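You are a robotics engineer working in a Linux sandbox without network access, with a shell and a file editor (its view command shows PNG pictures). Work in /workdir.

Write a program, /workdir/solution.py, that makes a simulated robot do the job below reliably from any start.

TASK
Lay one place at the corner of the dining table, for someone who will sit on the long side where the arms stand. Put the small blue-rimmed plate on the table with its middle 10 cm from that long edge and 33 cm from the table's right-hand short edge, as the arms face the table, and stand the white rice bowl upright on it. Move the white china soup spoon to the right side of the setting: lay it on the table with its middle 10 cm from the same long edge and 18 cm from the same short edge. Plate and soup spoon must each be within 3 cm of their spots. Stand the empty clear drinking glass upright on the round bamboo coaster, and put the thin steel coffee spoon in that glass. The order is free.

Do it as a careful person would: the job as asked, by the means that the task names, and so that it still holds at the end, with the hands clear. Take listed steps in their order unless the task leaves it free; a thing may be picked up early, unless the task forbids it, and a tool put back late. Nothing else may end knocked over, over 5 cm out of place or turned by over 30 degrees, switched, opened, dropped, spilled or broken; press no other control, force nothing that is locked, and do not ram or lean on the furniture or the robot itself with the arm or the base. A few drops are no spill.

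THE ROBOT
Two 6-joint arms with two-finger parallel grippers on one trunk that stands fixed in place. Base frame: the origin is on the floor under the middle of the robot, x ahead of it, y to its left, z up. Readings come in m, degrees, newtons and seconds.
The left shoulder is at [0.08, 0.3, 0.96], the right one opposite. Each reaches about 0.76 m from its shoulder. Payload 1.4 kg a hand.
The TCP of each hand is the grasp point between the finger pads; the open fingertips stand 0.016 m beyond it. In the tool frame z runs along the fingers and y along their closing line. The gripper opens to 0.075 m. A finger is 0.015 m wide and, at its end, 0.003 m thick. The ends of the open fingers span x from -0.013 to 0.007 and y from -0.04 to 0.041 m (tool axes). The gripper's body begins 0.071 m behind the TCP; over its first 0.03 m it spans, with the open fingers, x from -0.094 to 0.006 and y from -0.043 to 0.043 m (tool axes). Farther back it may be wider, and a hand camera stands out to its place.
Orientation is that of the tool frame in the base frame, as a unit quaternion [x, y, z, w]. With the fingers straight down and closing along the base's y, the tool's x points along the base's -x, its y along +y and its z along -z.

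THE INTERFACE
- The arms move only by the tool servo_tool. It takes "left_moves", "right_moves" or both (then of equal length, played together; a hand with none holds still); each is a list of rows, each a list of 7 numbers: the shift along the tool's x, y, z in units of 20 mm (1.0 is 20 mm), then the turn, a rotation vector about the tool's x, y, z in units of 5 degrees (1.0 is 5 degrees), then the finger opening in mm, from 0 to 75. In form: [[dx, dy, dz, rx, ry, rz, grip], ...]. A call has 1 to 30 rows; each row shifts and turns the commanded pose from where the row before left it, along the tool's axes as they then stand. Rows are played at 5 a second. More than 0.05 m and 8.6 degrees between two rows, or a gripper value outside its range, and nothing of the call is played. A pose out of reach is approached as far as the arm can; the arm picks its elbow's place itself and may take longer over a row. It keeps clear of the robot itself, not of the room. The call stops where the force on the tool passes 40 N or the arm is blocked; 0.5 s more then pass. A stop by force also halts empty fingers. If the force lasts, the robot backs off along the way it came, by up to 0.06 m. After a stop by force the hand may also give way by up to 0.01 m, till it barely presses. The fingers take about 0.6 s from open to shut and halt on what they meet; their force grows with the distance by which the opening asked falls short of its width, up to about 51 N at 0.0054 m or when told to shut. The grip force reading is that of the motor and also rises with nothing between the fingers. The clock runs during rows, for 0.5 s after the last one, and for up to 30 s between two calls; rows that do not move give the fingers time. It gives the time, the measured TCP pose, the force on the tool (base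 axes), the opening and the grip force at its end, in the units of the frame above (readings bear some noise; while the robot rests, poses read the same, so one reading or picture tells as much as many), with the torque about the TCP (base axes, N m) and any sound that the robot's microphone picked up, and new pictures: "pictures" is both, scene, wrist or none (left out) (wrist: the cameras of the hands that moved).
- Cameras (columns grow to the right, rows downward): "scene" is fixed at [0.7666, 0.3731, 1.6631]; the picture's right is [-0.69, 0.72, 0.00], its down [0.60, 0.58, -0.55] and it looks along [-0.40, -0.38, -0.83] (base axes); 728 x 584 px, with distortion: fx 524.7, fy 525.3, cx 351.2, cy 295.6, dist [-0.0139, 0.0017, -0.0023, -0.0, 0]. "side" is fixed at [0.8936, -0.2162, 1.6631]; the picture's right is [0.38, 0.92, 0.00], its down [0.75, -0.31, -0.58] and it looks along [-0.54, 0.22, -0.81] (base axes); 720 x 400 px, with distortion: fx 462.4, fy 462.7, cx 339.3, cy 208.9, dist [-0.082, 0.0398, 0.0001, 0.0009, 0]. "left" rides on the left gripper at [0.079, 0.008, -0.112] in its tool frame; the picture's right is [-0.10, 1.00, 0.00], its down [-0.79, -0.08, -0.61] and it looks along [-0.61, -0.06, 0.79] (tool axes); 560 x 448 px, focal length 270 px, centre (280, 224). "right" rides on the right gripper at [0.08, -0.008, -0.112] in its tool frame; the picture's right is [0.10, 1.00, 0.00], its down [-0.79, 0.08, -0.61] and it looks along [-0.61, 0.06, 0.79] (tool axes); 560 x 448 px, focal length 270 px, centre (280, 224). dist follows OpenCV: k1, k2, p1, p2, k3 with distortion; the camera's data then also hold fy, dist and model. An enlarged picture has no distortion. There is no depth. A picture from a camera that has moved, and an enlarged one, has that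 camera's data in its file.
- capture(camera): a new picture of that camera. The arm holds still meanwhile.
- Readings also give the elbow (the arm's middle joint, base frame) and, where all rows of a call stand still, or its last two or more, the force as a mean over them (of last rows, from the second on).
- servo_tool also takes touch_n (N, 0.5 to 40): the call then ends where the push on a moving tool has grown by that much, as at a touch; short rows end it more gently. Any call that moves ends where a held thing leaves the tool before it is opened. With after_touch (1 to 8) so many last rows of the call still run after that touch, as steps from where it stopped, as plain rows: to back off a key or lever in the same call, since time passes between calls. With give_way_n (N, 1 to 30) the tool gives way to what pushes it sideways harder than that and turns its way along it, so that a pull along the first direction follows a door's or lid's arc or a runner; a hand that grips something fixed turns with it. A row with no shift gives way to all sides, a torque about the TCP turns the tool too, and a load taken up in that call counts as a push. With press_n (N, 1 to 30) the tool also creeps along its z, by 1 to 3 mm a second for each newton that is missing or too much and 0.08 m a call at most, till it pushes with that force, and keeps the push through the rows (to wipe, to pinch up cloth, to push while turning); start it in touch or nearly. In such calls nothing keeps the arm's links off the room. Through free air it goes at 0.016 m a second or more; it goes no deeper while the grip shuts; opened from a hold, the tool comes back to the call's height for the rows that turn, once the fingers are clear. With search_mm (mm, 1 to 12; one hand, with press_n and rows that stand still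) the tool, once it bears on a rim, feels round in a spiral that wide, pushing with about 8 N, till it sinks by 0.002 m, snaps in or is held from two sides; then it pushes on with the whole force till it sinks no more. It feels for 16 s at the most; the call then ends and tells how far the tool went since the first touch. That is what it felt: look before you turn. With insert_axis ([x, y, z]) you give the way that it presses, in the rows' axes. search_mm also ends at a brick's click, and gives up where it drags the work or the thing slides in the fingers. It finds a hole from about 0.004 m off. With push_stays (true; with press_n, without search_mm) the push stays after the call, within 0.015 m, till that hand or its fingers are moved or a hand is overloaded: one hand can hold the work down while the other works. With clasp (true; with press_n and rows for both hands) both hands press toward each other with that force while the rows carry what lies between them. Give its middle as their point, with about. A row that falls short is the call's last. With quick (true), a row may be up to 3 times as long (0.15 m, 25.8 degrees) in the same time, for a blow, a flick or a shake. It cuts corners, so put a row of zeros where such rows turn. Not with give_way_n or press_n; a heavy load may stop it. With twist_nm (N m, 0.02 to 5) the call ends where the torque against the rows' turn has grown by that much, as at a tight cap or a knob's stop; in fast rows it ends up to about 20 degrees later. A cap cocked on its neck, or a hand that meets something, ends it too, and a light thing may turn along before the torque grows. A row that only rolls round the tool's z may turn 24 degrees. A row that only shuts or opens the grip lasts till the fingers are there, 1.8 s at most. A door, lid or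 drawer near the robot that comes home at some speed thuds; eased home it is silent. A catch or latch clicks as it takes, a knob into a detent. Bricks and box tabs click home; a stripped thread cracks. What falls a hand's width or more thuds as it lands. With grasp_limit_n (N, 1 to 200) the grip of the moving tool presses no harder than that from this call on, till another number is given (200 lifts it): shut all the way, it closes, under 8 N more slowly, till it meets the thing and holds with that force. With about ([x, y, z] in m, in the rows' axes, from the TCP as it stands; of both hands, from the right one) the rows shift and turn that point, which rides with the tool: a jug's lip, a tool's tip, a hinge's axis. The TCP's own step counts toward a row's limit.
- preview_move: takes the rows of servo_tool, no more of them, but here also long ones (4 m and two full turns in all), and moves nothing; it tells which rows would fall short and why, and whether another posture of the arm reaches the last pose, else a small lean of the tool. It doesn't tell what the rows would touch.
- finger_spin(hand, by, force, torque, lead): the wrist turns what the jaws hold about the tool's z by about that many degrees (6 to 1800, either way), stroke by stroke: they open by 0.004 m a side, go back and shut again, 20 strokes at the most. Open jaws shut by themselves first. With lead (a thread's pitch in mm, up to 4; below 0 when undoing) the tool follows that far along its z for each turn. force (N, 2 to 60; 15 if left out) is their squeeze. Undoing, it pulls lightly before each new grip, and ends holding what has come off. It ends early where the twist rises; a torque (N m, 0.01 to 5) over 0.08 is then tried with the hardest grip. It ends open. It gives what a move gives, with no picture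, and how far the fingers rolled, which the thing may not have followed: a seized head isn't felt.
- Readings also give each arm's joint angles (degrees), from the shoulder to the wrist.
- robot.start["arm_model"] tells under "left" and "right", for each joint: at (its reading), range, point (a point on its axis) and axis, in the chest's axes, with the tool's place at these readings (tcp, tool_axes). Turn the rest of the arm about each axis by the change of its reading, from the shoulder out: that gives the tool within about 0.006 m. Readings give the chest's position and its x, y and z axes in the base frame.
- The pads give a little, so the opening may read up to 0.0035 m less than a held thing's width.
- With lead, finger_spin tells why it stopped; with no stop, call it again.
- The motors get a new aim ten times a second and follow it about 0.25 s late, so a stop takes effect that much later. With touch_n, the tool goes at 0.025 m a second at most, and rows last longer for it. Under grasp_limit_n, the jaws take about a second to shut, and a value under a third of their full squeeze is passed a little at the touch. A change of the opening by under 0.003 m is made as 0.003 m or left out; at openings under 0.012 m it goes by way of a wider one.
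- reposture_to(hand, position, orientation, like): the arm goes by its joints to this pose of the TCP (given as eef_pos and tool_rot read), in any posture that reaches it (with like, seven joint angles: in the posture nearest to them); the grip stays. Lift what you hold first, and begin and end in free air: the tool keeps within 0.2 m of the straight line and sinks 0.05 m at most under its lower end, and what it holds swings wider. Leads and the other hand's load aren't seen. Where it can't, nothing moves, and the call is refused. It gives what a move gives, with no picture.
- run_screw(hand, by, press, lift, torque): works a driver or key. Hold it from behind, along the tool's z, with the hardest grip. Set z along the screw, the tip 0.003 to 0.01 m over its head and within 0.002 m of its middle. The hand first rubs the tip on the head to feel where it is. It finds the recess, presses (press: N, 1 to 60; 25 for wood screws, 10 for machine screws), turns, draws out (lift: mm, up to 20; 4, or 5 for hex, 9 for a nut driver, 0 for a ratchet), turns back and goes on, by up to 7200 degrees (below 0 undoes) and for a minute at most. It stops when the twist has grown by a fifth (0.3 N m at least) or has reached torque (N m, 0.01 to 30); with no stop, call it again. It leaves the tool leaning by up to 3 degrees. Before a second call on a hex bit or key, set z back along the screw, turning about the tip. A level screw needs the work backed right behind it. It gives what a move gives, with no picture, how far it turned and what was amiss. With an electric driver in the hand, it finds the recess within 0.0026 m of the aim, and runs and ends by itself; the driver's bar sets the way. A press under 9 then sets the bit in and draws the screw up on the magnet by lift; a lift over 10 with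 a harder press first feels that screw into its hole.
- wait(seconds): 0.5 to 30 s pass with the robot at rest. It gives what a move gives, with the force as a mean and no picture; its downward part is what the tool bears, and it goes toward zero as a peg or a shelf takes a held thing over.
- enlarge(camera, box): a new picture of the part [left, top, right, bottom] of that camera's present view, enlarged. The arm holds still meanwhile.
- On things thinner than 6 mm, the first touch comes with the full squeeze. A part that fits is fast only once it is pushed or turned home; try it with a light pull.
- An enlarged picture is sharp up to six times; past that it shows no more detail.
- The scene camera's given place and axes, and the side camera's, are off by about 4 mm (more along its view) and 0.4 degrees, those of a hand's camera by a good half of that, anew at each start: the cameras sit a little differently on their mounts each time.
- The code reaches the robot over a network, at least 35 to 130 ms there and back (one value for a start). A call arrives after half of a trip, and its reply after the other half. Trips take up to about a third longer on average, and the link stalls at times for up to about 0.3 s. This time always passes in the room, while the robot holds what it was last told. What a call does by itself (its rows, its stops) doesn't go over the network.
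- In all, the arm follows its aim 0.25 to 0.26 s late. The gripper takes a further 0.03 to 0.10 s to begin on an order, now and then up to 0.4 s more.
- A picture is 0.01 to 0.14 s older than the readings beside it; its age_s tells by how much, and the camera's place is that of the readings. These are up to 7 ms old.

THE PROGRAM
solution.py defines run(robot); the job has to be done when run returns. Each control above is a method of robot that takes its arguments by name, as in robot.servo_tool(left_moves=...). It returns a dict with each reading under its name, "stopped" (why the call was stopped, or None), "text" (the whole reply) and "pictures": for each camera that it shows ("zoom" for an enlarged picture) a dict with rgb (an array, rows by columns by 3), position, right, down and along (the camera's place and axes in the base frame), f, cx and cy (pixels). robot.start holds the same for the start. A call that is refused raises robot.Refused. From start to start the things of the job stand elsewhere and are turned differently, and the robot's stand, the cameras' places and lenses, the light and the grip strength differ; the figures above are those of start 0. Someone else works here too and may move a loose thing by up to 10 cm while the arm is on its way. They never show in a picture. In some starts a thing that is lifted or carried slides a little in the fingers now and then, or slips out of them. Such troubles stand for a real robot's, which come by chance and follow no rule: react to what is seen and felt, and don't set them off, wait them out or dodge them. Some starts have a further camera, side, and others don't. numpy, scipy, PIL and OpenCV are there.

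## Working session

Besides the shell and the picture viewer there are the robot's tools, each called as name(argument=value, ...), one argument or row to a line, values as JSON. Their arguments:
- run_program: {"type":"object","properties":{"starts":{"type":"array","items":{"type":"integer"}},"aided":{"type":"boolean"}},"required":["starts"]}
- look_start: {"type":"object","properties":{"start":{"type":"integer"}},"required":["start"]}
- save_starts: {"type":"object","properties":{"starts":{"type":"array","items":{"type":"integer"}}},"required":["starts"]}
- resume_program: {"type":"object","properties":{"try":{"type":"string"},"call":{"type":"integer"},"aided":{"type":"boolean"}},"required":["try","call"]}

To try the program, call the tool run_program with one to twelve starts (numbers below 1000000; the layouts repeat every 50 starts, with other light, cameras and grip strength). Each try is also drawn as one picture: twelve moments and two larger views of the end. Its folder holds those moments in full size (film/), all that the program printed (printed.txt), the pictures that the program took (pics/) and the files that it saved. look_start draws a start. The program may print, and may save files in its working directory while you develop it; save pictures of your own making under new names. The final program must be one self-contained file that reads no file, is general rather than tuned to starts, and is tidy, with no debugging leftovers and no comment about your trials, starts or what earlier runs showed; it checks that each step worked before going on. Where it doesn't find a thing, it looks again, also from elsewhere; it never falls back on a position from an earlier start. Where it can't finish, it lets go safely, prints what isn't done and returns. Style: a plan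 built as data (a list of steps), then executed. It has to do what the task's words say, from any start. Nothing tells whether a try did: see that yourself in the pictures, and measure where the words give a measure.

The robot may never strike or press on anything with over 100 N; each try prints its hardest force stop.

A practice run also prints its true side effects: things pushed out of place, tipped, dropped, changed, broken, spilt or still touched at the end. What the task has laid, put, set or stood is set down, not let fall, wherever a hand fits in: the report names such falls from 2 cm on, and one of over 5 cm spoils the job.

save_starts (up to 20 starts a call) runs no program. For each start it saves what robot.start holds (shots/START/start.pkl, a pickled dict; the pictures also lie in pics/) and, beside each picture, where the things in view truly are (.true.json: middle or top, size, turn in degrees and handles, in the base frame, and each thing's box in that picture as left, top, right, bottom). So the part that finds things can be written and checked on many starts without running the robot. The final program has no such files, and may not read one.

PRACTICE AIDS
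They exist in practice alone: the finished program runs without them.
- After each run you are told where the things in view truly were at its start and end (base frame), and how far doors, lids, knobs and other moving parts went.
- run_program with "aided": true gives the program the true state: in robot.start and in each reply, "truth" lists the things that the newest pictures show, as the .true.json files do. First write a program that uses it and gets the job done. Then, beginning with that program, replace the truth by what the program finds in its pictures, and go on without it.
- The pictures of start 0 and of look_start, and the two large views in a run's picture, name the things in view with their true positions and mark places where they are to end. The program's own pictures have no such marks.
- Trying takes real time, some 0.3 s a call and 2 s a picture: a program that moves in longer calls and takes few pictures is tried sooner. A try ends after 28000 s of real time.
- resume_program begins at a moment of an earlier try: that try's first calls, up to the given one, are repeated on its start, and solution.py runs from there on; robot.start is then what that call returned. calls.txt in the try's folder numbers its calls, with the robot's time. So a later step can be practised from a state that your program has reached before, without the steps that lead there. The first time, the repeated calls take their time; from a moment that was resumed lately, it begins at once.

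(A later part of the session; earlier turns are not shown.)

```bash
cd /workdir && cat parts/1_base.py parts/2_view.py parts/3_things.py
```

```text
"""Lays one place at the corner of the dining table.

PLAN, near the end, lists the steps. Before each move the program surveys the table: it finds the
things by their outlines in the pictures, and takes a step as done only when it sees the result.
It then chooses a hand, a grip and a route for the first open step, watches the load on the way
and sets it down by touch. A thing that slips or is moved is sought again and its step repeated.

Lengths are in metres. Poses are in the table frame: its origin is the near right corner of the
table's top, x runs away from the arms and y to their left. The joints between the table's tiles
tell where each camera, and so each hand, truly is.
"""

import itertools
from collections import Counter
from dataclasses import dataclass, replace
from functools import cached_property

import cv2
import numpy as np
from scipy.fft import fft2, ifft2
from scipy.ndimage import gaussian_filter1d
from scipy.optimize import least_squares
from scipy.spatial.transform import Rotation

# The table: its height, and its tile joints (first one from each edge, then their pitch).
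TABLE_HEIGHT = 0.76
FIRST_JOINT, TILE_PITCH = 0.12, 0.195
WORK_AREA = ((-0.02, 0.33), (-0.02, 0.85))    # the ranges of x and y in which the things are sought
UP = np.array([0.0, 0.0, 1.0])


class Trouble(Exception):
    """A part of the work could not be carried through."""


# ---------------------------------------------------------------------------------------------
# Geometry. Poses are 4 x 4 matrices, single or stacked.
# ---------------------------------------------------------------------------------------------

def pose(position=(0, 0, 0), axes=np.eye(3)):
    position, axes = np.asarray(position, float), np.asarray(axes, float)
    out = np.zeros(np.broadcast_shapes(position.shape[:-1], axes.shape[:-2]) + (4, 4))
    out[..., :3, :3], out[..., :3, 3], out[..., 3, 3] = axes, position, 1
    return out


def rotation(vector):
    vector = np.asarray(vector, float)
    return Rotation.from_rotvec(vector.reshape(-1, 3)).as_matrix().reshape(vector.shape + (3,))


def turn(axis, degrees):
    return rotation(np.radians(degrees)[..., None] * np.eye(3)["xyz".index(axis)])


def aimed(azimuth, tilt, roll=0):
    """The tool's axes with its fingers tilted from straight down toward the azimuth, then rolled."""
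    return turn("z", azimuth) @ turn("y", 180 - tilt) @ turn("z", roll)


def rotation_between(a, b):
    """The rotation vector, in the common frame, that turns pose a's axes into pose b's."""
    return Rotation.from_matrix(b[..., :3, :3] @ np.swapaxes(a[..., :3, :3], -1, -2)).as_rotvec()


def difference(a, b):
    """The change that nudges pose a into pose b."""
    return np.concatenate([(b - a)[..., :3, 3], rotation_between(a, b)], -1)


def nudged(base, change):
    """The pose shifted by change[:3] and turned about its own origin by change[3:]."""
    change = np.asarray(change, float)
    return pose(base[..., :3, 3] + change[..., :3], rotation(change[..., 3:]) @ base[..., :3, :3])


def shifted(base, shift):
    return pose(base[..., :3, 3] + shift, base[..., :3, :3])


def place(poses, points):
    """Points (m, 3) of a body at each of the poses."""
    return points @ np.swapaxes(poses[..., :3, :3], -1, -2) + poses[..., None, :3, 3]


def inverse(poses):
    return np.linalg.inv(poses)


def heading(vector):
    return np.degrees(np.arctan2(vector[..., 1], vector[..., 0]))


def length(vector):
    return np.linalg.norm(vector, axis=-1)


def unit(vector):
    return vector / (length(vector)[..., None] + 1e-12)


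def lattice(*axes):
    return np.stack(np.meshgrid(*axes, indexing="ij"), -1).reshape(-1, len(axes))


def batches(items, size):
    return [items[first:first + size] for first in range(0, len(items), size)]


def nearest_rotation(matrix):
    u, _, v = np.linalg.svd(np.asarray(matrix, float))
    return u @ v


def polyline(corners, spacing):
    corners = np.asarray(corners, float)
    legs = [np.linspace(a, b, int(np.ceil(length(b - a) / spacing)), endpoint=False)
            for a, b in zip(corners, corners[1:])]
    return np.vstack(legs + [corners[-1:]])


def ring(radius, z, count=48, start=0, end=360):
    angle = np.radians(np.linspace(start, end, count + 1))
    return np.c_[np.c_[np.cos(angle), np.sin(angle)] * radius, np.full(count + 1, z)]


# ---------------------------------------------------------------------------------------------
# Pictures, and where they were taken from
# ---------------------------------------------------------------------------------------------

CHANNELS = {
    "white": lambda rgb: rgb.min(-1),
    "grey": lambda rgb: rgb.mean(-1),
    "blue": lambda rgb: rgb[..., 2] - rgb[..., 0],
    "orange": lambda rgb: rgb[..., 0] - rgb[..., 2],
    "joint": lambda rgb: rgb[..., 0] - 0.7 * rgb[..., 1] - 0.3 * rgb[..., 2],
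}


def camera_pose(picture):
    axes = np.transpose([picture["right"], picture["down"], picture["along"]])
    return pose(picture["position"], nearest_rotation(axes))


def sample(image, pixels):
    """The image's values at the pixels (..., 2); zero outside it."""
    flat = np.clip(pixels, -9, 9999).astype(np.float32).reshape(-1, 2)
    rows = np.resize(flat, (-(-len(flat) // 1024), 1024, 2))
    values = cv2.remap(image, rows, None, cv2.INTER_LINEAR)
    return values.reshape((-1,) + image.shape[2:])[:len(flat)].reshape(pixels.shape[:-1] + image.shape[2:])


def edge_field(image, blur, contrast):
    """The image's gradient, saturating towards length 1 above the contrast (levels a pixel)."""
    smooth = cv2.GaussianBlur(image, (0, 0), blur)
    gradient = np.dstack([cv2.Sobel(smooth, cv2.CV_32F, 1, 0), cv2.Sobel(smooth, cv2.CV_32F, 0, 1)]) / 8
    return gradient / np.sqrt((gradient ** 2).sum(-1, keepdims=True) + contrast ** 2)


class View:
    """An undistorted picture with the pose of its camera."""

    def __init__(self, picture, where):
        self.pose = where
        self.focal = np.array([picture["f"], picture.get("fy", picture["f"])])
        self.centre = np.array([picture["cx"], picture["cy"]]) - 0.5
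        self.rgb = picture["rgb"].astype(np.float32)
        self.clear = np.ones(self.rgb.shape[:2], np.float32)
        if "dist" in picture:
            lens = np.diag([*self.focal, 1.0])
            lens[:2, 2] = self.centre
            self.rgb, self.clear = (cv2.undistort(image, lens, np.array(picture["dist"], float))
                                    for image in (self.rgb, self.clear))
            self.clear = cv2.erode(np.floor(self.clear + 0.01), np.ones((7, 7)))
        self._edges = {}

    def pixels(self, points, where=None):
        where = self.pose if where is None else where
        local = (points - where[..., None, :3, 3]) @ where[..., :3, :3]
        return local[..., :2] / np.maximum(local[..., 2:], 1e-4) * self.focal + self.centre

    def distance(self, point):
        return length(point - self.pose[:3, 3])

    def hide(self, points):
        """Leaves out the part of the picture that a body with these corners covers."""
        hull = cv2.convexHull(np.clip(self.pixels(points), -5000, 5000).astype(np.int32))
        cv2.fillConvexPoly(self.clear, hull, 0)
        cv2.polylines(self.clear, [hull], True, 0, 7)

    def edges(self, channel, blur, contrast):
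        key = channel, blur, contrast
        if key not in self._edges:
            self._edges[key] = edge_field(CHANNELS[channel](self.rgb), blur, contrast) * self.clear[..., None]
        return self._edges[key]

    def top_view(self, image, xs, ys, z):
        """The image as it lies on the level plane at height z; rows follow x, columns y."""
        return sample(image, self.pixels(lattice(xs, ys, [z]))).reshape(len(xs), len(ys), *image.shape[2:])

    @cached_property
    def joints(self):
        """How much each pixel looks like a thin orange tile joint."""
        orange = cv2.GaussianBlur(CHANNELS["joint"](self.rgb), (0, 0), 0.8)
        disc = cv2.getStructuringElement(cv2.MORPH_ELLIPSE, (15, 15))
        return cv2.morphologyEx(orange, cv2.MORPH_TOPHAT, disc) * self.clear


def joint_lines():
    """Points on the tile joints of the table's near part, and the joints' directions there."""
    places = FIRST_JOINT + TILE_PITCH * np.arange(6)
    long = lattice(places[:3], np.arange(0.006, 1.1, 0.007), [0])
    short = lattice(np.arange(0.006, 0.56, 0.007), places, [0])
    return np.vstack([long, short]), np.repeat([[0, 1, 0], [1, 0, 0]], [len(long), len(short)], axis=0)


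def joint_phases(views):
    """The x and y, within one pitch, of a corner that fits the tile joints. The views are in the base frame."""
    raster = np.arange(0.25, 1.0, 0.002), np.arange(-0.8, 0.7, 0.002)
    ridges = sum(np.clip(view.top_view(view.joints, *raster, TABLE_HEIGHT), 0, 25) for view in views)
    phases, found = np.arange(0, TILE_PITCH, 0.001), []
    for axis, places in enumerate(raster):
        profile = gaussian_filter1d(ridges.sum(1 - axis), 1.5) - gaussian_filter1d(ridges.sum(1 - axis), 5)
        joints = phases[:, None] + FIRST_JOINT + TILE_PITCH * np.arange(-6, 6)
        found.append(phases[np.interp(joints, places, profile, 0, 0).sum(1).argmax()])
    return np.array(found)


def corner_contrast(view, corner):
    """How much warmer in colour the tile at the corner is than what lies beyond its two outer sides."""
    def warmth(at):
        pixels = view.pixels(lattice(*[np.arange(0.015, FIRST_JOINT - 0.01, 0.005)] * 2, [0]) + [*at, TABLE_HEIGHT])
        seen = sample(view.clear, pixels) > 0.99
        return np.median(CHANNELS["orange"](sample(view.rgb, pixels)[seen])) if seen.any() else 0, seen.mean()

    inside, inside_seen = warmth(corner)
    return sum((inside - outside) * min(inside_seen, outside_seen, 0.3)
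               for outside, outside_seen in map(warmth, corner - FIRST_JOINT * np.eye(2)))


def find_corner(fixed, from_hands):
    """The table's near right corner (x, y), from views whose poses are in the base frame."""
    corners = joint_phases(fixed) + TILE_PITCH * lattice(np.arange(3), np.arange(-4, 0))
    return max(corners, key=lambda corner: sum(corner_contrast(view, corner) for view in fixed + from_hands))


def register(view, spread, farthest):
    """Fits the view's pose to the tile joints up to a distance.

    spread is the covariance of the present pose's error. Returns the change of the pose, the
    covariance that remains and the number of joint points that fit.
    """
    points, directions = joint_lines()
    margin, distance = np.abs(view.pixels(points) - view.centre) - view.centre, view.distance(points)
    keep = (margin < 30).all(1) & (distance > 0.07) & (distance < farthest)
    points, directions, distance = points[keep], directions[keep], distance[keep]
    if len(points) < 2:
        return np.zeros(6), spread, 0
    first, root = view.pose, np.linalg.cholesky(spread)

    guesses = np.random.default_rng(0).normal(0, 1.3, (8000, 6)) @ root.T
    ridge = cv2.GaussianBlur(np.clip(view.joints - 8, 0, 20), (0, 0), 3)
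    scores = [sample(ridge, view.pixels(points[::2], nudged(first, batch))) @ (1 / distance[::2])
              for batch in batches(guesses, 500)]
    change = guesses[np.concatenate(scores).argmax()]

    def misfit(change):
        return ((view.pixels(points[found], nudged(first, change)) - seen) * normals[found]).sum(1)

    def residuals(change):
        error = misfit(change)
        return np.r_[np.sign(error) * scale * np.sqrt(np.log1p((error / scale) ** 2)), np.linalg.solve(root, change)]

    for span in (10, 5, 3):
        now = nudged(first, change)
        pixels = view.pixels(points, now)
        normals = unit(view.pixels(points + 1e-3 * directions, now) - pixels)[:, ::-1] * [-1, 1]
        steps = np.arange(-span - 5, span + 5.1, 0.5)
        across = pixels[:, None] + steps[:, None] * normals[:, None]
        profiles = sample(view.joints, across)
        best = np.where(np.abs(steps) <= span, profiles, 0).argmax(1)
        peak = profiles[np.arange(len(points)), best]
        found = (peak > 14) & (sample(view.clear, across).min(1) > 0.5)
        weights = np.maximum(profiles - peak[:, None] / 2, 0) * (np.abs(steps - steps[best, None]) <= 6)
        offsets = weights[found] @ steps / weights[found].sum(1)
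        seen, scale = pixels[found] + offsets[:, None] * normals[found], max(0.5, span / 8)
        solution = least_squares(residuals, change, x_scale=np.sqrt(np.diag(spread)))
        change = solution.x
    return change, inverse(solution.jac.T @ solution.jac), int((np.abs(misfit(change)) < 1).sum())


# ---------------------------------------------------------------------------------------------
# The things, and finding them. A thing's frame lies on the table under its middle; a spoon's
# x runs from the handle to the bowl.
# ---------------------------------------------------------------------------------------------

@dataclass
class Stroke:
    """A piece of outline, anticlockwise from above. The channel rises inward (sign 1), falls
    inward (-1) or just changes (0)."""
    points: np.ndarray
    channel: str
    sign: int = 1
    weight: float = 1.0


@dataclass
class Shape:
    outline: list
    level: float                 # height of the outline's most telling part
    columns: np.ndarray          # the room it takes: upright cylinders (x, y, radius, top)
    headings: tuple = (0,)       # the ways it can be turned that look different
    contrast: float = 10.0
    sure: float = 0.5            # the match from which one picture counts as showing it
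    faces_camera: bool = False   # the outline is a silhouette, given for a camera along x
    foot: float = 0.0            # the radius that it stands on
    floor: float = 0.0           # the height at which it bears another thing

    @property
    def round(self):
        return len(self.headings) == 1


def spoon_shape(handle, bowl, **rest):
    """handle: stations (x, half width, z); bowl: (x, half length, half width, z)."""
    side = polyline(handle, 0.004)
    oval = ring(bowl[1:3], bowl[3], 20, -160, 160) + [bowl[0], 0, 0]
    spine = polyline(handle, 0.012)
    room = [(x, 0, half, z) for x, half, z in spine]
    room += [(bowl[0] + k * (bowl[1] - bowl[2]), 0, bowl[2], bowl[3]) for k in (-1, 1)]
    return Shape([Stroke(np.vstack([side[::-1], side * [1, -1, 1]]), "white", weight=1.5), Stroke(oval, "white")],
                 columns=np.array(room), headings=tuple(range(0, 360, 4)), **rest)


PLATE_RADIUS, PLATE_RIM = 0.080, 0.021
BOWL_RADIUS, BOWL_RIM = 0.055, 0.056
GLASS_RADIUS, GLASS_FOOT, GLASS_FLOOR, GLASS_RIM = 0.036, 0.0295, 0.008, 0.085
COASTER_RADIUS, COASTER_TOP = 0.047, 0.006
GLASS_SIDE = polyline([ring(GLASS_FOOT, 0.004, 1, 84)[0], ring(GLASS_RADIUS, GLASS_RIM - 0.004, 1, 84)[0]], 0.006)

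SHAPES = {
    "plate": Shape(
        [Stroke(ring(0.0742, 0.019), "blue", -1), Stroke(ring(0.0742, 0.019), "white"),
         Stroke(ring(PLATE_RADIUS, PLATE_RIM), "white")],
        PLATE_RIM, np.array([(0, 0, PLATE_RADIUS, PLATE_RIM)]), sure=0.28, foot=0.05, floor=0.008),
    "bowl": Shape(
        [Stroke(ring(BOWL_RADIUS, BOWL_RIM), "white")],
        BOWL_RIM, np.array([(0, 0, BOWL_RADIUS, BOWL_RIM)]), sure=0.4, foot=0.033),
    "coaster": Shape(
        [Stroke(ring(COASTER_RADIUS - 0.001, COASTER_TOP - 0.001), "orange")],
        COASTER_TOP, np.array([(0, 0, COASTER_RADIUS, COASTER_TOP)]), sure=0.28, floor=COASTER_TOP),
    "glass": Shape(
        [Stroke(ring(GLASS_RADIUS, GLASS_RIM), "grey", 0, 2.0),
         Stroke(GLASS_SIDE, "grey", 0, 0.6), Stroke(GLASS_SIDE * [1, -1, 1], "grey", 0, 0.6),
         Stroke(ring(GLASS_FOOT, 0.002, 14, -70, 70), "grey", 0, 0.3)],
        GLASS_RIM, np.array([(0, 0, GLASS_RADIUS, GLASS_RIM)]), contrast=4.0, sure=0.25, faces_camera=True,
        foot=GLASS_FOOT, floor=GLASS_FLOOR),
    "soup spoon": spoon_shape(
        [(-0.068, 0.0066, 0.0025), (-0.047, 0.0082, 0.0066), (-0.005, 0.0046, 0.0184), (0.011, 0.0046, 0.0125)],
        (0.039, 0.028, 0.020, 0.012), level=0.012, sure=0.55),
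    "coffee spoon": spoon_shape(
        [(-0.075, 0.0035, 0.003), (-0.050, 0.0041, 0.0065), (0.025, 0.0025, 0.0103), (0.044, 0.0023, 0.0065)],
        (0.059, 0.0157, 0.011, 0.005), level=0.007, sure=0.5),
}
# A thing in the hand, for the hand's camera and for the fixed ones. From close by, the glass shows just
# the near sides of its foot and rim; the steel spoon mirrors light or dark as it is turned.
GLASS_FRONT = replace(SHAPES["glass"], outline=[Stroke(ring(GLASS_FOOT, 0, 16, -60, 60), "grey", 0),
                                                Stroke(ring(GLASS_RADIUS, GLASS_RIM, 10, -28, 28), "grey", 0)])
STEEL = replace(SHAPES["coffee spoon"], contrast=4.0,
                outline=[replace(stroke, channel="grey", sign=0) for stroke in SHAPES["coffee spoon"].outline])
HELD = {name: (shape, shape) for name, shape in SHAPES.items()}
HELD.update({"glass": (GLASS_FRONT, SHAPES["glass"]), "coffee spoon": (STEEL, STEEL)})
# The coffee spoon on its back lies on the flat of its handle, and only its two ends stand out.
ON_ITS_BACK = pose([0, 0, 0.0091], turn("y", -2.9) @ turn("x", 180))
ENDS = [[(-0.056, 0.004, 0.0057), (-0.075, 0.0035, 0.003), (-0.075, -0.0035, 0.003), (-0.056, -0.004, 0.0057)],
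        [(0.044, 0.0023, 0.0065), (0.028, 0.0025, 0.0097)], [(0.028, -0.0025, 0.0097), (0.044, -0.0023, 0.0065)]]
OVERTURNED = replace(STEEL, level=0.004, sure=0.42, outline=[STEEL.outline[1]] + [
    Stroke(polyline(corners, 0.004), "white", weight=weight) for corners, weight in zip(ENDS, (1.2, 0.4, 0.4))])
# The upper part of the coffee spoon's handle, along z from the spoon's tip, whichever way it is rolled.
HANDLE = Shape([Stroke(polyline([(0, side, 0.08), (0, side, 0.148)], 0.003), "grey", 0) for side in (-0.003, 0.003)],
               0, None, contrast=2.0, sure=0.24, faces_camera=True)


def on_end(where):
    return abs(where[2, 0]) > 0.5


def on_its_back(where):
    return where[2, 2] < -0.9


def shape_at(name, where):
    return OVERTURNED if on_its_back(where) else SHAPES[name]


def match(shape, view, poses, blur=1):
    """How well the view shows the outline at each pose (at most 1), and the part of it in sight."""
    toward = place(inverse(poses), view.pose[None, :3, 3])[:, 0]
    if shape.faces_camera:
        poses = poses @ pose(axes=turn("z", heading(toward)))
    score = in_sight = 0
    for stroke in shape.outline:
        pixels = view.pixels(place(poses, stroke.points))
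        middles, legs = (pixels[:, 1:] + pixels[:, :-1]) / 2, np.diff(pixels, axis=1)
        legs /= length(legs)[..., None] + 1e-9
        edges = sample(view.edges(stroke.channel, blur, shape.contrast), middles)
        across = edges[..., 0] * legs[..., 1] - edges[..., 1] * legs[..., 0]
        if stroke.sign:
            fit = stroke.sign * across * np.sign(toward[:, 2:])
        else:
            fit = across ** 2 - (edges * legs).sum(-1) ** 2
        score = score + stroke.weight * fit.mean(1)
        in_sight = in_sight + stroke.weight * sample(view.clear, middles).mean(1)
    total = sum(stroke.weight for stroke in shape.outline)
    return score / total, in_sight / total


def agreement(shape, views, poses, step):
    """The matches in all views together, for poses that lie a step (m) apart."""
    total = 0
    for view in views:
        step_in_pixels = step * view.focal[0] / view.distance(poses[:, :3, 3].mean(0))
        total = total + match(shape, view, poses, 1 if step_in_pixels < 2 else 2 if step_in_pixels < 4 else 3)[0]
    return total


def best_fit(shape, views, start, vary, steps):
    """Searches round the start in ever finer steps. vary(pose, step) gives the poses to try."""
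    for step in steps:
        poses = vary(start, step)
        start = poses[agreement(shape, views, poses, step).argmax()]
    return start


def refine(shape, views, start, steps=(0.002, 0.0008, 0.0003)):
    """The best fitting pose near the start for a thing that stands on a level surface."""
    reach = np.arange(-3, 4)
    changes = lattice(reach, reach, [0], [0], [0], [0] if shape.round else 15 * reach)
    return best_fit(shape, views, start, lambda at, step: nudged(at, changes * step), steps)


def evidence(shape, views, where):
    """The match in each of the views that has enough of the outline in sight, best first."""
    results = [np.ravel(match(shape, view, where[None])) for view in views]
    return sorted((score / max(in_sight, 0.6) for score, in_sight in results if in_sight > 0.3), reverse=True)


def sighting(shape, views, expected):
    """The thing's pose, if one of the views shows it within millimetres of the expected one."""
    where = refine(shape, views, expected)
    return where if max(evidence(shape, views, where), default=0) > shape.sure else None


def proposals(shape, views, rest, count):
    """The likeliest poses in the whole work area for a thing that lies as in the rest pose."""
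    step, half, level = 0.002, 45, place(rest, shape.level * UP[None])[0, 2]
    xs, ys = (np.arange(low - half * step, high + half * step, step) for low, high in WORK_AREA)
    strokes = [stroke for stroke in shape.outline if np.ptp(stroke.points[:, 2]) < 0.02
               and abs(stroke.points[:, 2].mean() - shape.level) < 0.01]

    def as_complex(vectors, sign):
        numbers = vectors[..., 0] + 1j * vectors[..., 1]
        return sign * numbers if sign else numbers ** 2

    spectra = []
    for stroke in strokes:
        total = 0
        for view in views:
            top = view.top_view(CHANNELS[stroke.channel](view.rgb), xs, ys, level)
            clear = cv2.erode(view.top_view(view.clear, xs, ys, level), np.ones((5, 5)))
            total = total + as_complex(edge_field(top, 0.9, shape.contrast)[..., ::-1], stroke.sign) * clear
        spectra.append(fft2(total.astype(np.complex64)))
    scores = []
    for angle in shape.headings:
        product = 0
        for stroke, spectrum in zip(strokes, spectra):
            points = polyline(place(rest, stroke.points) @ turn("z", angle).T, step / 2)[:, :2]
            legs = np.diff(points, axis=0)
            inward = unit(legs[:, ::-1] * [-1, 1]) * np.sign(rest[2, 2])
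            kernel = np.zeros(spectrum.shape, np.complex64)
            np.add.at(kernel, tuple(np.round(points[1:] / step).astype(int).T),
                      as_complex(inward, abs(stroke.sign)) * stroke.weight / len(legs))
            product = product + spectrum * fft2(kernel).conj()
        scores.append(ifft2(product).real[half:-half, half:-half].copy())
    best, which = np.max(scores, 0), np.argmax(scores, 0)
    peaks = np.argwhere(best == cv2.dilate(best, np.ones((9, 9))))
    peaks = peaks[np.argsort(-best[tuple(peaks.T)])[:count]]
    return [pose([xs[i + half], ys[j + half], 0], turn("z", shape.headings[which[i, j]])) @ rest for i, j in peaks]


def slid_grip(name, views, hand, grip):
    """The hand's pose on the thing if the views (from the hand, fixed) clearly show a change, else None.

    A thing slides across the fingers and out of them (mm); a spoon that hangs from them swings (degrees).
    """
    if on_end(hand @ inverse(grip)):
        slides = lattice([-3, 0, 3], [-2, 0, 2], [-2, 0, 2, 4], [0], np.arange(-24, 25, 1.5), [0])
    else:
        depths = np.arange(-2, 31 if SHAPES[name].round else 7, 2)
        slides = lattice(np.arange(-44, 45, 2), [-2, 0, 2], depths, [0], [-3, 0, 3], [0])
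    grips = grip @ inverse(nudged(pose(), np.c_[slides[:, :3] / 1000, np.radians(slides[:, 3:])]))
    scores = sum(agreement(shape, seen, hand @ inverse(grips), 0.0015) for shape, seen in zip(HELD[name], views))
    slight = (length(slides[:, :3]) <= 8) & (length(slides[:, 3:]) <= 5)
    return grips[scores.argmax()] if scores.max() > scores[slight].max() + 0.15 else None


def leaning_match(views, glass):
    """The best match of a handle that stands on the glass's floor and leans on its rim, and its pose."""
    rims, tips = lattice(np.arange(360), np.arange(-0.028, -0.015, 0.002)).T
    leans = np.degrees(np.arctan2(GLASS_RADIUS - 0.003 - tips, GLASS_RIM - GLASS_FLOOR))
    poses = glass @ pose(axes=turn("z", rims)) @ pose(np.outer(tips, [1, 0, 0]) + GLASS_FLOOR * UP, turn("y", leans))
    scores, in_sight = np.sum([match(HANDLE, view, poses) for view in views], 0)
    scores /= in_sight + 0.5
    return scores.max(), poses[scores.argmax()]
```

```bash
cd /workdir && cat parts/4_linkage.py parts/5_hand.py parts/6_arm.py
```

```text
# ---------------------------------------------------------------------------------------------
# An arm's joints. Their angles are in radians.
# ---------------------------------------------------------------------------------------------

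JOINTS = [0, 1, 3, 4, 5, 6]
LEAST_BEND = np.radians(12)
# The beam that the arms stand on: its middle, from the chest, and half its size.
BEAM_MIDDLE, BEAM_HALF = np.array([0.04, 0, -0.128]), np.array([0.121, 0.43, 0.03])


def spin(axis, angles):
    return rotation(np.asarray(angles)[..., None] * axis)


def turned(rotations, vectors):
    return (rotations @ vectors[..., None])[..., 0]


def angle_about(axis, a, b):
    return np.arctan2(np.cross(a, b) @ axis, (a * b).sum(-1) - (a @ axis) * (b @ axis))


class Linkage:
    """The arm as its motors know it: a yaw joint, three pitch joints, wrist yaw and roll."""

    def __init__(self, model, chest):
        self.axes = unit(np.array(model["axis"])[JOINTS]) @ chest[:3, :3].T
        self.points = place(chest, np.array(model["point"])[JOINTS])
        self.home = np.radians(model["at"])[JOINTS]
        self.limits = np.radians(model["range"])[JOINTS].T
        self.tcp = chest @ pose(model["tcp"], nearest_rotation(np.transpose(model["tool_axes"])))
        self.bend = angle_about(self.axes[1], *np.diff(self.points[1:4], axis=0))
        self.limits[0, 2] = max(self.limits[0, 2], self.home[2] - self.bend + LEAST_BEND)
        self.beam = chest[:3, 3] + BEAM_MIDDLE
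        # What could meet the beam (link, point, room it needs): the wrist, the camera and the gripper's body.
        on_hand = place(self.tcp, np.array([(0.08, 0, -0.112), (-0.094, 0.043, -0.1), (-0.094, -0.043, -0.1)]))
        self.bulges = [(2, self.points[3], 0.052), (3, self.points[4], 0.068),
                       (5, on_hand[0], 0.04), (5, on_hand[1], 0.02), (5, on_hand[2], 0.02)]

    def motions(self, angles):
        """How each link has moved from its home."""
        turns = rotation((angles - self.home)[..., None] * self.axes)
        own = pose(self.points - turned(turns, self.points), turns)
        return list(itertools.accumulate(np.moveaxis(own, -3, 0), np.matmul))

    def tool(self, angles):
        return self.motions(angles)[-1] @ self.tcp

    def solve(self, tools):
        """The joint angles for the tool poses; for one out of reach, the elbow is past its limit."""
        (yaw, pitch, _, _, swing, roll), (base, shoulder, elbow, hinge, _, hub) = self.axes, self.points
        wrist = hub + roll * ((self.points[4] - hub) @ roll)
        motion = tools @ inverse(self.tcp)
        reach = place(motion, wrist[None])[..., 0, :] - base
        yawed = angle_about(yaw, wrist - base, reach)
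        back = spin(yaw, -yawed)
        rest = back @ motion[..., :3, :3]
        fingers = rest @ roll
        pitched = angle_about(pitch, swing, np.cross(pitch, fingers) * (swing @ np.cross(pitch, roll)))
        swung = angle_about(swing, roll, turned(spin(pitch, -pitched), fingers))
        rolled = angle_about(roll, swing, spin(swing, -swung) @ spin(pitch, -pitched) @ rest @ swing)
        span = turned(back, reach) + base - spin(pitch, pitched) @ (wrist - hinge) - shoulder
        upper, fore = elbow - shoulder, hinge - elbow
        cosine = (length(span) ** 2 - upper @ upper - fore @ fore) / (2 * length(upper) * length(fore))
        bent = np.arccos(np.clip(cosine, -1, 1)) - self.bend
        raised = angle_about(pitch, upper + spin(pitch, bent) @ fore, span)
        return self.home + np.stack([yawed, raised, bent, pitched - raised - bent, swung, rolled], -1)

    def margin(self, angles):
        """How far the joints can turn before they meet their limits, or the arm the beam."""
        margin = np.minimum(angles - self.limits[0], self.limits[1] - angles).min(-1)
        motions = self.motions(angles)
        for link, point, room in self.bulges:
            outside = np.abs(place(motions[link], point[None])[..., 0, :] - self.beam) - BEAM_HALF
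            margin = np.minimum(margin, (length(np.maximum(outside, 0)) - room) / 0.15)
        return margin

    def levers(self, angles, point):
        """The torque on each joint for each newton that weighs on the point of the tool."""
        motions = np.stack(self.motions(angles), -3)
        axes = turned(motions[..., :3, :3], self.axes)
        hubs = turned(motions[..., :3, :3], self.points) + motions[..., :3, 3]
        return np.cross(axes, place(self.tool(angles), point[None]) - hubs) @ -UP


# ---------------------------------------------------------------------------------------------
# The hand's shape, in the tool frame
# ---------------------------------------------------------------------------------------------

FULLY_OPEN = 0.075
FINGERTIP = 0.016
# Cross-sections of a finger: (z, x of its slanted back, thickness). Its front is at x = 0.005.
FINGER = np.array([(FINGERTIP, -0.004, 0.003), (0.004, -0.016, 0.005), (-0.013, -0.029, 0.009),
                   (-0.035, -0.047, 0.018), (-0.057, -0.090, 0.024), (-0.068, -0.090, 0.025)])
FINGER_FRONT = 0.005
BODY = lattice(np.linspace(-0.094, 0.006, 5), np.linspace(-0.043, 0.043, 5), [-0.071, -0.101])
# An open fingertip as the hand's camera sees it.
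FINGER_OUTLINE = polyline([(-0.033, 0, -0.019), (-0.016, 0, 0.004), (-0.004, 0, 0.0145), (0.005, 0.0017, 0.0153),
                           (0.005, 0.0035, 0.0113), (0.005, 0.009, -0.013), (0.005, 0.0185, -0.035)],
                          0.002) + [0, FULLY_OPEN / 2, 0]
FINGERS = Shape([Stroke(FINGER_OUTLINE[::-1], "grey"), Stroke(FINGER_OUTLINE * [1, -1, 1], "grey")], 0, None)


def finger_points(opening):
    """Points along the edges of the two fingers."""
    edges = [polyline([(x, y, z) for x, y, z in np.broadcast(back, side, FINGER[:, 0])], 0.012)
             for back in (FINGER_FRONT, FINGER[:, 1]) for side in (0, FINGER[:, 2])]
    finger = np.vstack(edges) + [0, opening / 2, 0]
    return finger, finger * [1, -1, 1]


def balls(points, radius):
    return np.c_[points, np.broadcast_to(radius, len(points))]


def hand_balls(opening, camera):
    """Balls (x, y, z, radius) that outline the fingers, the body, the wrist and the camera."""
    return np.vstack([
        balls(np.vstack([*finger_points(opening), BODY]), 0),
        balls(lattice([-0.044], [0], np.arange(-0.12, -0.23, -0.025)), 0.036),
        balls(polyline([(0, 0, camera[2]), camera], 0.015), 0.008),
        balls([camera], 0.02)])


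def tool_pose(readings, side):
    return pose(readings[f"{side}_eef_pos"], Rotation.from_quat(readings[f"{side}_tool_rot"]).as_matrix())


def hand_view(picture, camera, hand, opening):
    """The view from a hand's camera, without the hand itself."""
    view = View(picture, camera)
    for part in (*finger_points(opening), BODY):
        view.hide(place(hand, part))
    return view


def fit_mount(view):
    """The camera's true place on the hand, from a view of the open fingers in the tool frame."""
    shifts = lattice(*[np.arange(-4, 5)] * 3) * [1, 1, 2] @ view.pose[:3, :3].T
    fingers = best_fit(FINGERS, [view], pose(), lambda at, step: shifted(at, shifts * step), (0.0012, 0.0005, 0.0002))
    return inverse(fingers) @ view.pose


# ---------------------------------------------------------------------------------------------
# Moving an arm, and learning from its camera where the hand truly is
# ---------------------------------------------------------------------------------------------

FRICTION = np.radians([0.32, 0.67, 0.45, 0.36, 0.35, 0.33])    # how far a joint stays behind its aim
BACKLASH = np.radians([0.09, 0.04, 0.03, 0.02, 0.05, 0.03])    # the part of that which no reading shows
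STIFFNESS = np.array([80, 80, 80, 10, 10, 10])                 # N m a radian
# Likely size of an arm's errors: joint offsets, place and turn of its base and of its camera.
ERROR_SIZES = np.r_[np.radians([1, 1, 1, 2.5, 2.5, 2.5]), [0.008] * 3, [0.012] * 3, [0.0007] * 3, [0.005] * 3]
UNEXPLAINED = np.diag([0.0008] * 3 + [0.002] * 3) ** 2
SLOW, STEADY, BRISK = 0.008, 0.018, 0.03                       # metres a row
ROWS_A_CALL = 30


@dataclass
class Load:
    """What a hand is at: the thing, the grip's number, the hand's pose in the thing's frame, where
    the thing came from, how much of its weight the hand bears and how often it was to be put aside."""
    name: str
    grip: int
    hand: np.ndarray
    origin: np.ndarray
    weight: float = 0.0
    attempts: int = 0


class Arm:
    """Takes and gives true poses of the hand in the table frame."""

    def __init__(self, robot, side, to_table):
        start = robot.start
        self.robot, self.side, self.to_table = robot, side, to_table
        chest = to_table @ pose(start["chest position"], np.transpose(start["chest axes"]))
        self.linkage = Linkage(start["arm_model"][side], chest)
        self.base = self.linkage.points[0]
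        self.opening, self.load = FULLY_OPEN, None
        self.lead, self.sag = np.zeros(6), np.zeros(6)
        self.note(start)
        self.aim = self.angles

        picture = start["pictures"][side]
        self.mount = fit_mount(View(picture, inverse(self.linkage.tool(self.angles)) @ to_table @ camera_pose(picture)))
        self.errors, self.doubt = np.zeros(len(ERROR_SIZES)), np.diag(ERROR_SIZES ** 2)
        # The readings have the fingertips' place nearly right, however far off their direction is.
        slopes = self.slopes(self.hand_at)[:3]
        self.doubt -= self.doubt @ slopes.T @ inverse(slopes @ self.doubt @ slopes.T + 0.008 ** 2 * np.eye(3)) \
            @ slopes @ self.doubt

    def note(self, reply):
        self.angles = self.linkage.solve(self.to_table @ tool_pose(reply, self.side)) - BACKLASH * self.lead / FRICTION
        self.width = reply[f"{self.side}_gripper_width"]

    def footing(self, errors):
        return nudged(pose(self.base), errors[..., 6:12]) @ pose(-self.base)

    def hand_at(self, angles, errors=None):
        errors = self.errors if errors is None else errors
        return self.footing(errors) @ self.linkage.tool(angles + errors[..., :6])

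    def camera_at(self, angles, errors):
        return self.hand_at(angles, errors) @ nudged(pose(), errors[..., 12:]) @ self.mount

    def slopes(self, pose_at):
        """How the pose changes with each of the errors."""
        trials = self.errors + 1e-5 * np.eye(len(self.errors))
        return difference(pose_at(self.angles, self.errors), pose_at(self.angles, trials)).T / 1e-5

    @property
    def hand(self):
        return self.hand_at(self.angles)

    def angles_for(self, hands):
        return self.linkage.solve(inverse(self.footing(self.errors)) @ hands) - self.errors[:6]

    def margin(self, hands):
        return self.linkage.margin(self.angles_for(hands))

    def balls(self, opening):
        return hand_balls(opening, self.mount[:3, 3])

    def look(self):
        """A view from the hand. Its fit to the tile joints corrects the arm's errors (a Kalman step)."""
        picture = self.robot.capture(camera=self.side)["pictures"][self.side]
        view = hand_view(picture, self.camera_at(self.angles, self.errors), self.hand, self.width)
        slopes = self.slopes(self.camera_at)
        spread = slopes @ self.doubt @ slopes.T + UNEXPLAINED
        change, remaining, fitting = register(view, spread, 0.6)
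        if fitting >= 20:
            gain = self.doubt @ slopes.T @ inverse(spread)
            self.errors = self.errors + gain @ change
            self.doubt = self.doubt - gain @ (spread - remaining) @ gain.T
            view.pose = nudged(view.pose, change)
        return view

    def levers(self, angles):
        centre = place(inverse(self.load.hand), SHAPES[self.load.name].level / 2 * UP[None])[0]
        return self.linkage.levers(angles, centre)

    def droop(self, angles):
        """How far the weight in the hand pulls each joint from its aim."""
        return self.load.weight * self.levers(angles) / STIFFNESS if self.load else np.zeros(6)

    def send(self, rows, **options):
        reply = self.robot.servo_tool(**{f"{self.side}_moves": rows.tolist()}, **options)
        self.note(reply)
        if reply["stopped"]:
            self.aim, self.lead, self.sag = self.angles, np.zeros(6), np.zeros(6)
            raise Trouble(reply["stopped"])
        if any("out of reach" in key for key in reply):
            self.aim = self.angles + self.lead + self.sag - self.droop(self.angles)
            raise Trouble(f"the {self.side} arm has fallen short")

    def play(self, aims, pace):
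        """Moves the aim through the joint angles, easing in and out."""
        aims = np.vstack([self.aim, aims])
        tools = self.linkage.tool(aims)
        changes = difference(tools[:-1], tools[1:])
        effort = np.r_[0, np.cumsum(np.maximum(length(changes[:, :3]), 0.25 * length(changes[:, 3:])) / pace + 1e-9)]
        count = int(np.ceil(effort[-1])) + 2
        speeds = np.minimum(np.minimum(np.arange(count), np.arange(count)[::-1]) + 1, 3)
        marks = np.r_[0, np.cumsum(speeds)] / speeds.sum() * effort[-1]
        tools = self.linkage.tool(np.transpose([np.interp(marks, effort, joint) for joint in aims.T]))
        steps = difference(pose(), inverse(tools[:-1]) @ tools[1:])
        rows = np.c_[steps[:, :3] / 0.02, np.degrees(steps[:, 3:]) / 5, np.full(count, 1000 * self.opening)]
        for batch in batches(rows, ROWS_A_CALL):
            self.send(batch)
        self.aim = aims[-1]

    def follow(self, path, pace):
        """Takes the arm along the joint angles, aiming each joint ahead by its friction."""
        leads = []
        for change in np.diff(path, axis=0, prepend=self.angles[None]):
            self.lead = np.clip(self.lead + 20 * change, -FRICTION, FRICTION)
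            leads.append(self.lead)
        self.play(path + leads + self.sag - self.droop(path), pace)

    def path(self, start, goal, bulge=np.zeros(3)):
        """Joint angles that take the hand along a line or a bow; what is level stays so."""
        ends = self.angles_for(np.array([start, goal]))
        change = difference(start, goal)
        count = int((length(change[:3]) + 2 * length(bulge)) / 0.009 + np.abs(ends[1] - ends[0]).max() / 0.06) + 2
        phase = np.linspace(0, np.pi, count + 1)[:, None]
        share = (1 - np.cos(phase)) / 2
        axes = self.hand_at(ends[0] + share * (ends[1] - ends[0]))[:, :3, :3]
        if start[2, :3] @ goal[2, :3] > np.cos(np.radians(12)):
            upward = unit(start[2, :3] + share * (goal - start)[2, :3])
            axes = rotation(np.cross(turned(axes, upward), UP)) @ axes
        return self.angles_for(pose(start[:3, 3] + share * change[:3] + np.sin(phase) * bulge, axes))

    def go(self, goal, pace=SLOW):
        path = self.path(self.hand, goal)
        if self.linkage.margin(path[-1]) < 0:
            raise Trouble(f"the {self.side} arm does not reach")
        self.follow(path[1:], pace)

    def settle(self, goal, within=0.0025):
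        """Brings the hand to the goal in free air, making up for what still holds it off."""
        for _ in range(3):
            miss = difference(self.hand, goal)
            if length(miss[:3]) < within and length(miss[3:]) < np.radians(1.5):
                return
            lag = self.aim - self.angles - self.lead - self.sag + self.droop(self.angles)
            self.sag = self.sag + 0.6 * lag
            self.go(goal)

    def press(self, depth):
        """Aims the load lower, the way that the soft joints give, so that it is not dragged along
        what it stands on. Tells how far it has sunk."""
        before, levers = self.angles, self.levers(self.angles)
        give = levers / STIFFNESS
        self.follow((before + depth * give / (levers @ give))[None], SLOW)
        return levers @ (self.angles - before)

    def relax(self):
        """Stops pushing, and carrying weight, without moving."""
        self.lead, self.sag = np.zeros(6), np.zeros(6)
        self.play(self.angles, SLOW)

    def grip(self, opening, **options):
        self.opening = opening
        self.send(np.array([[0] * 6 + [1000 * opening]] * 2, float), **options)
```

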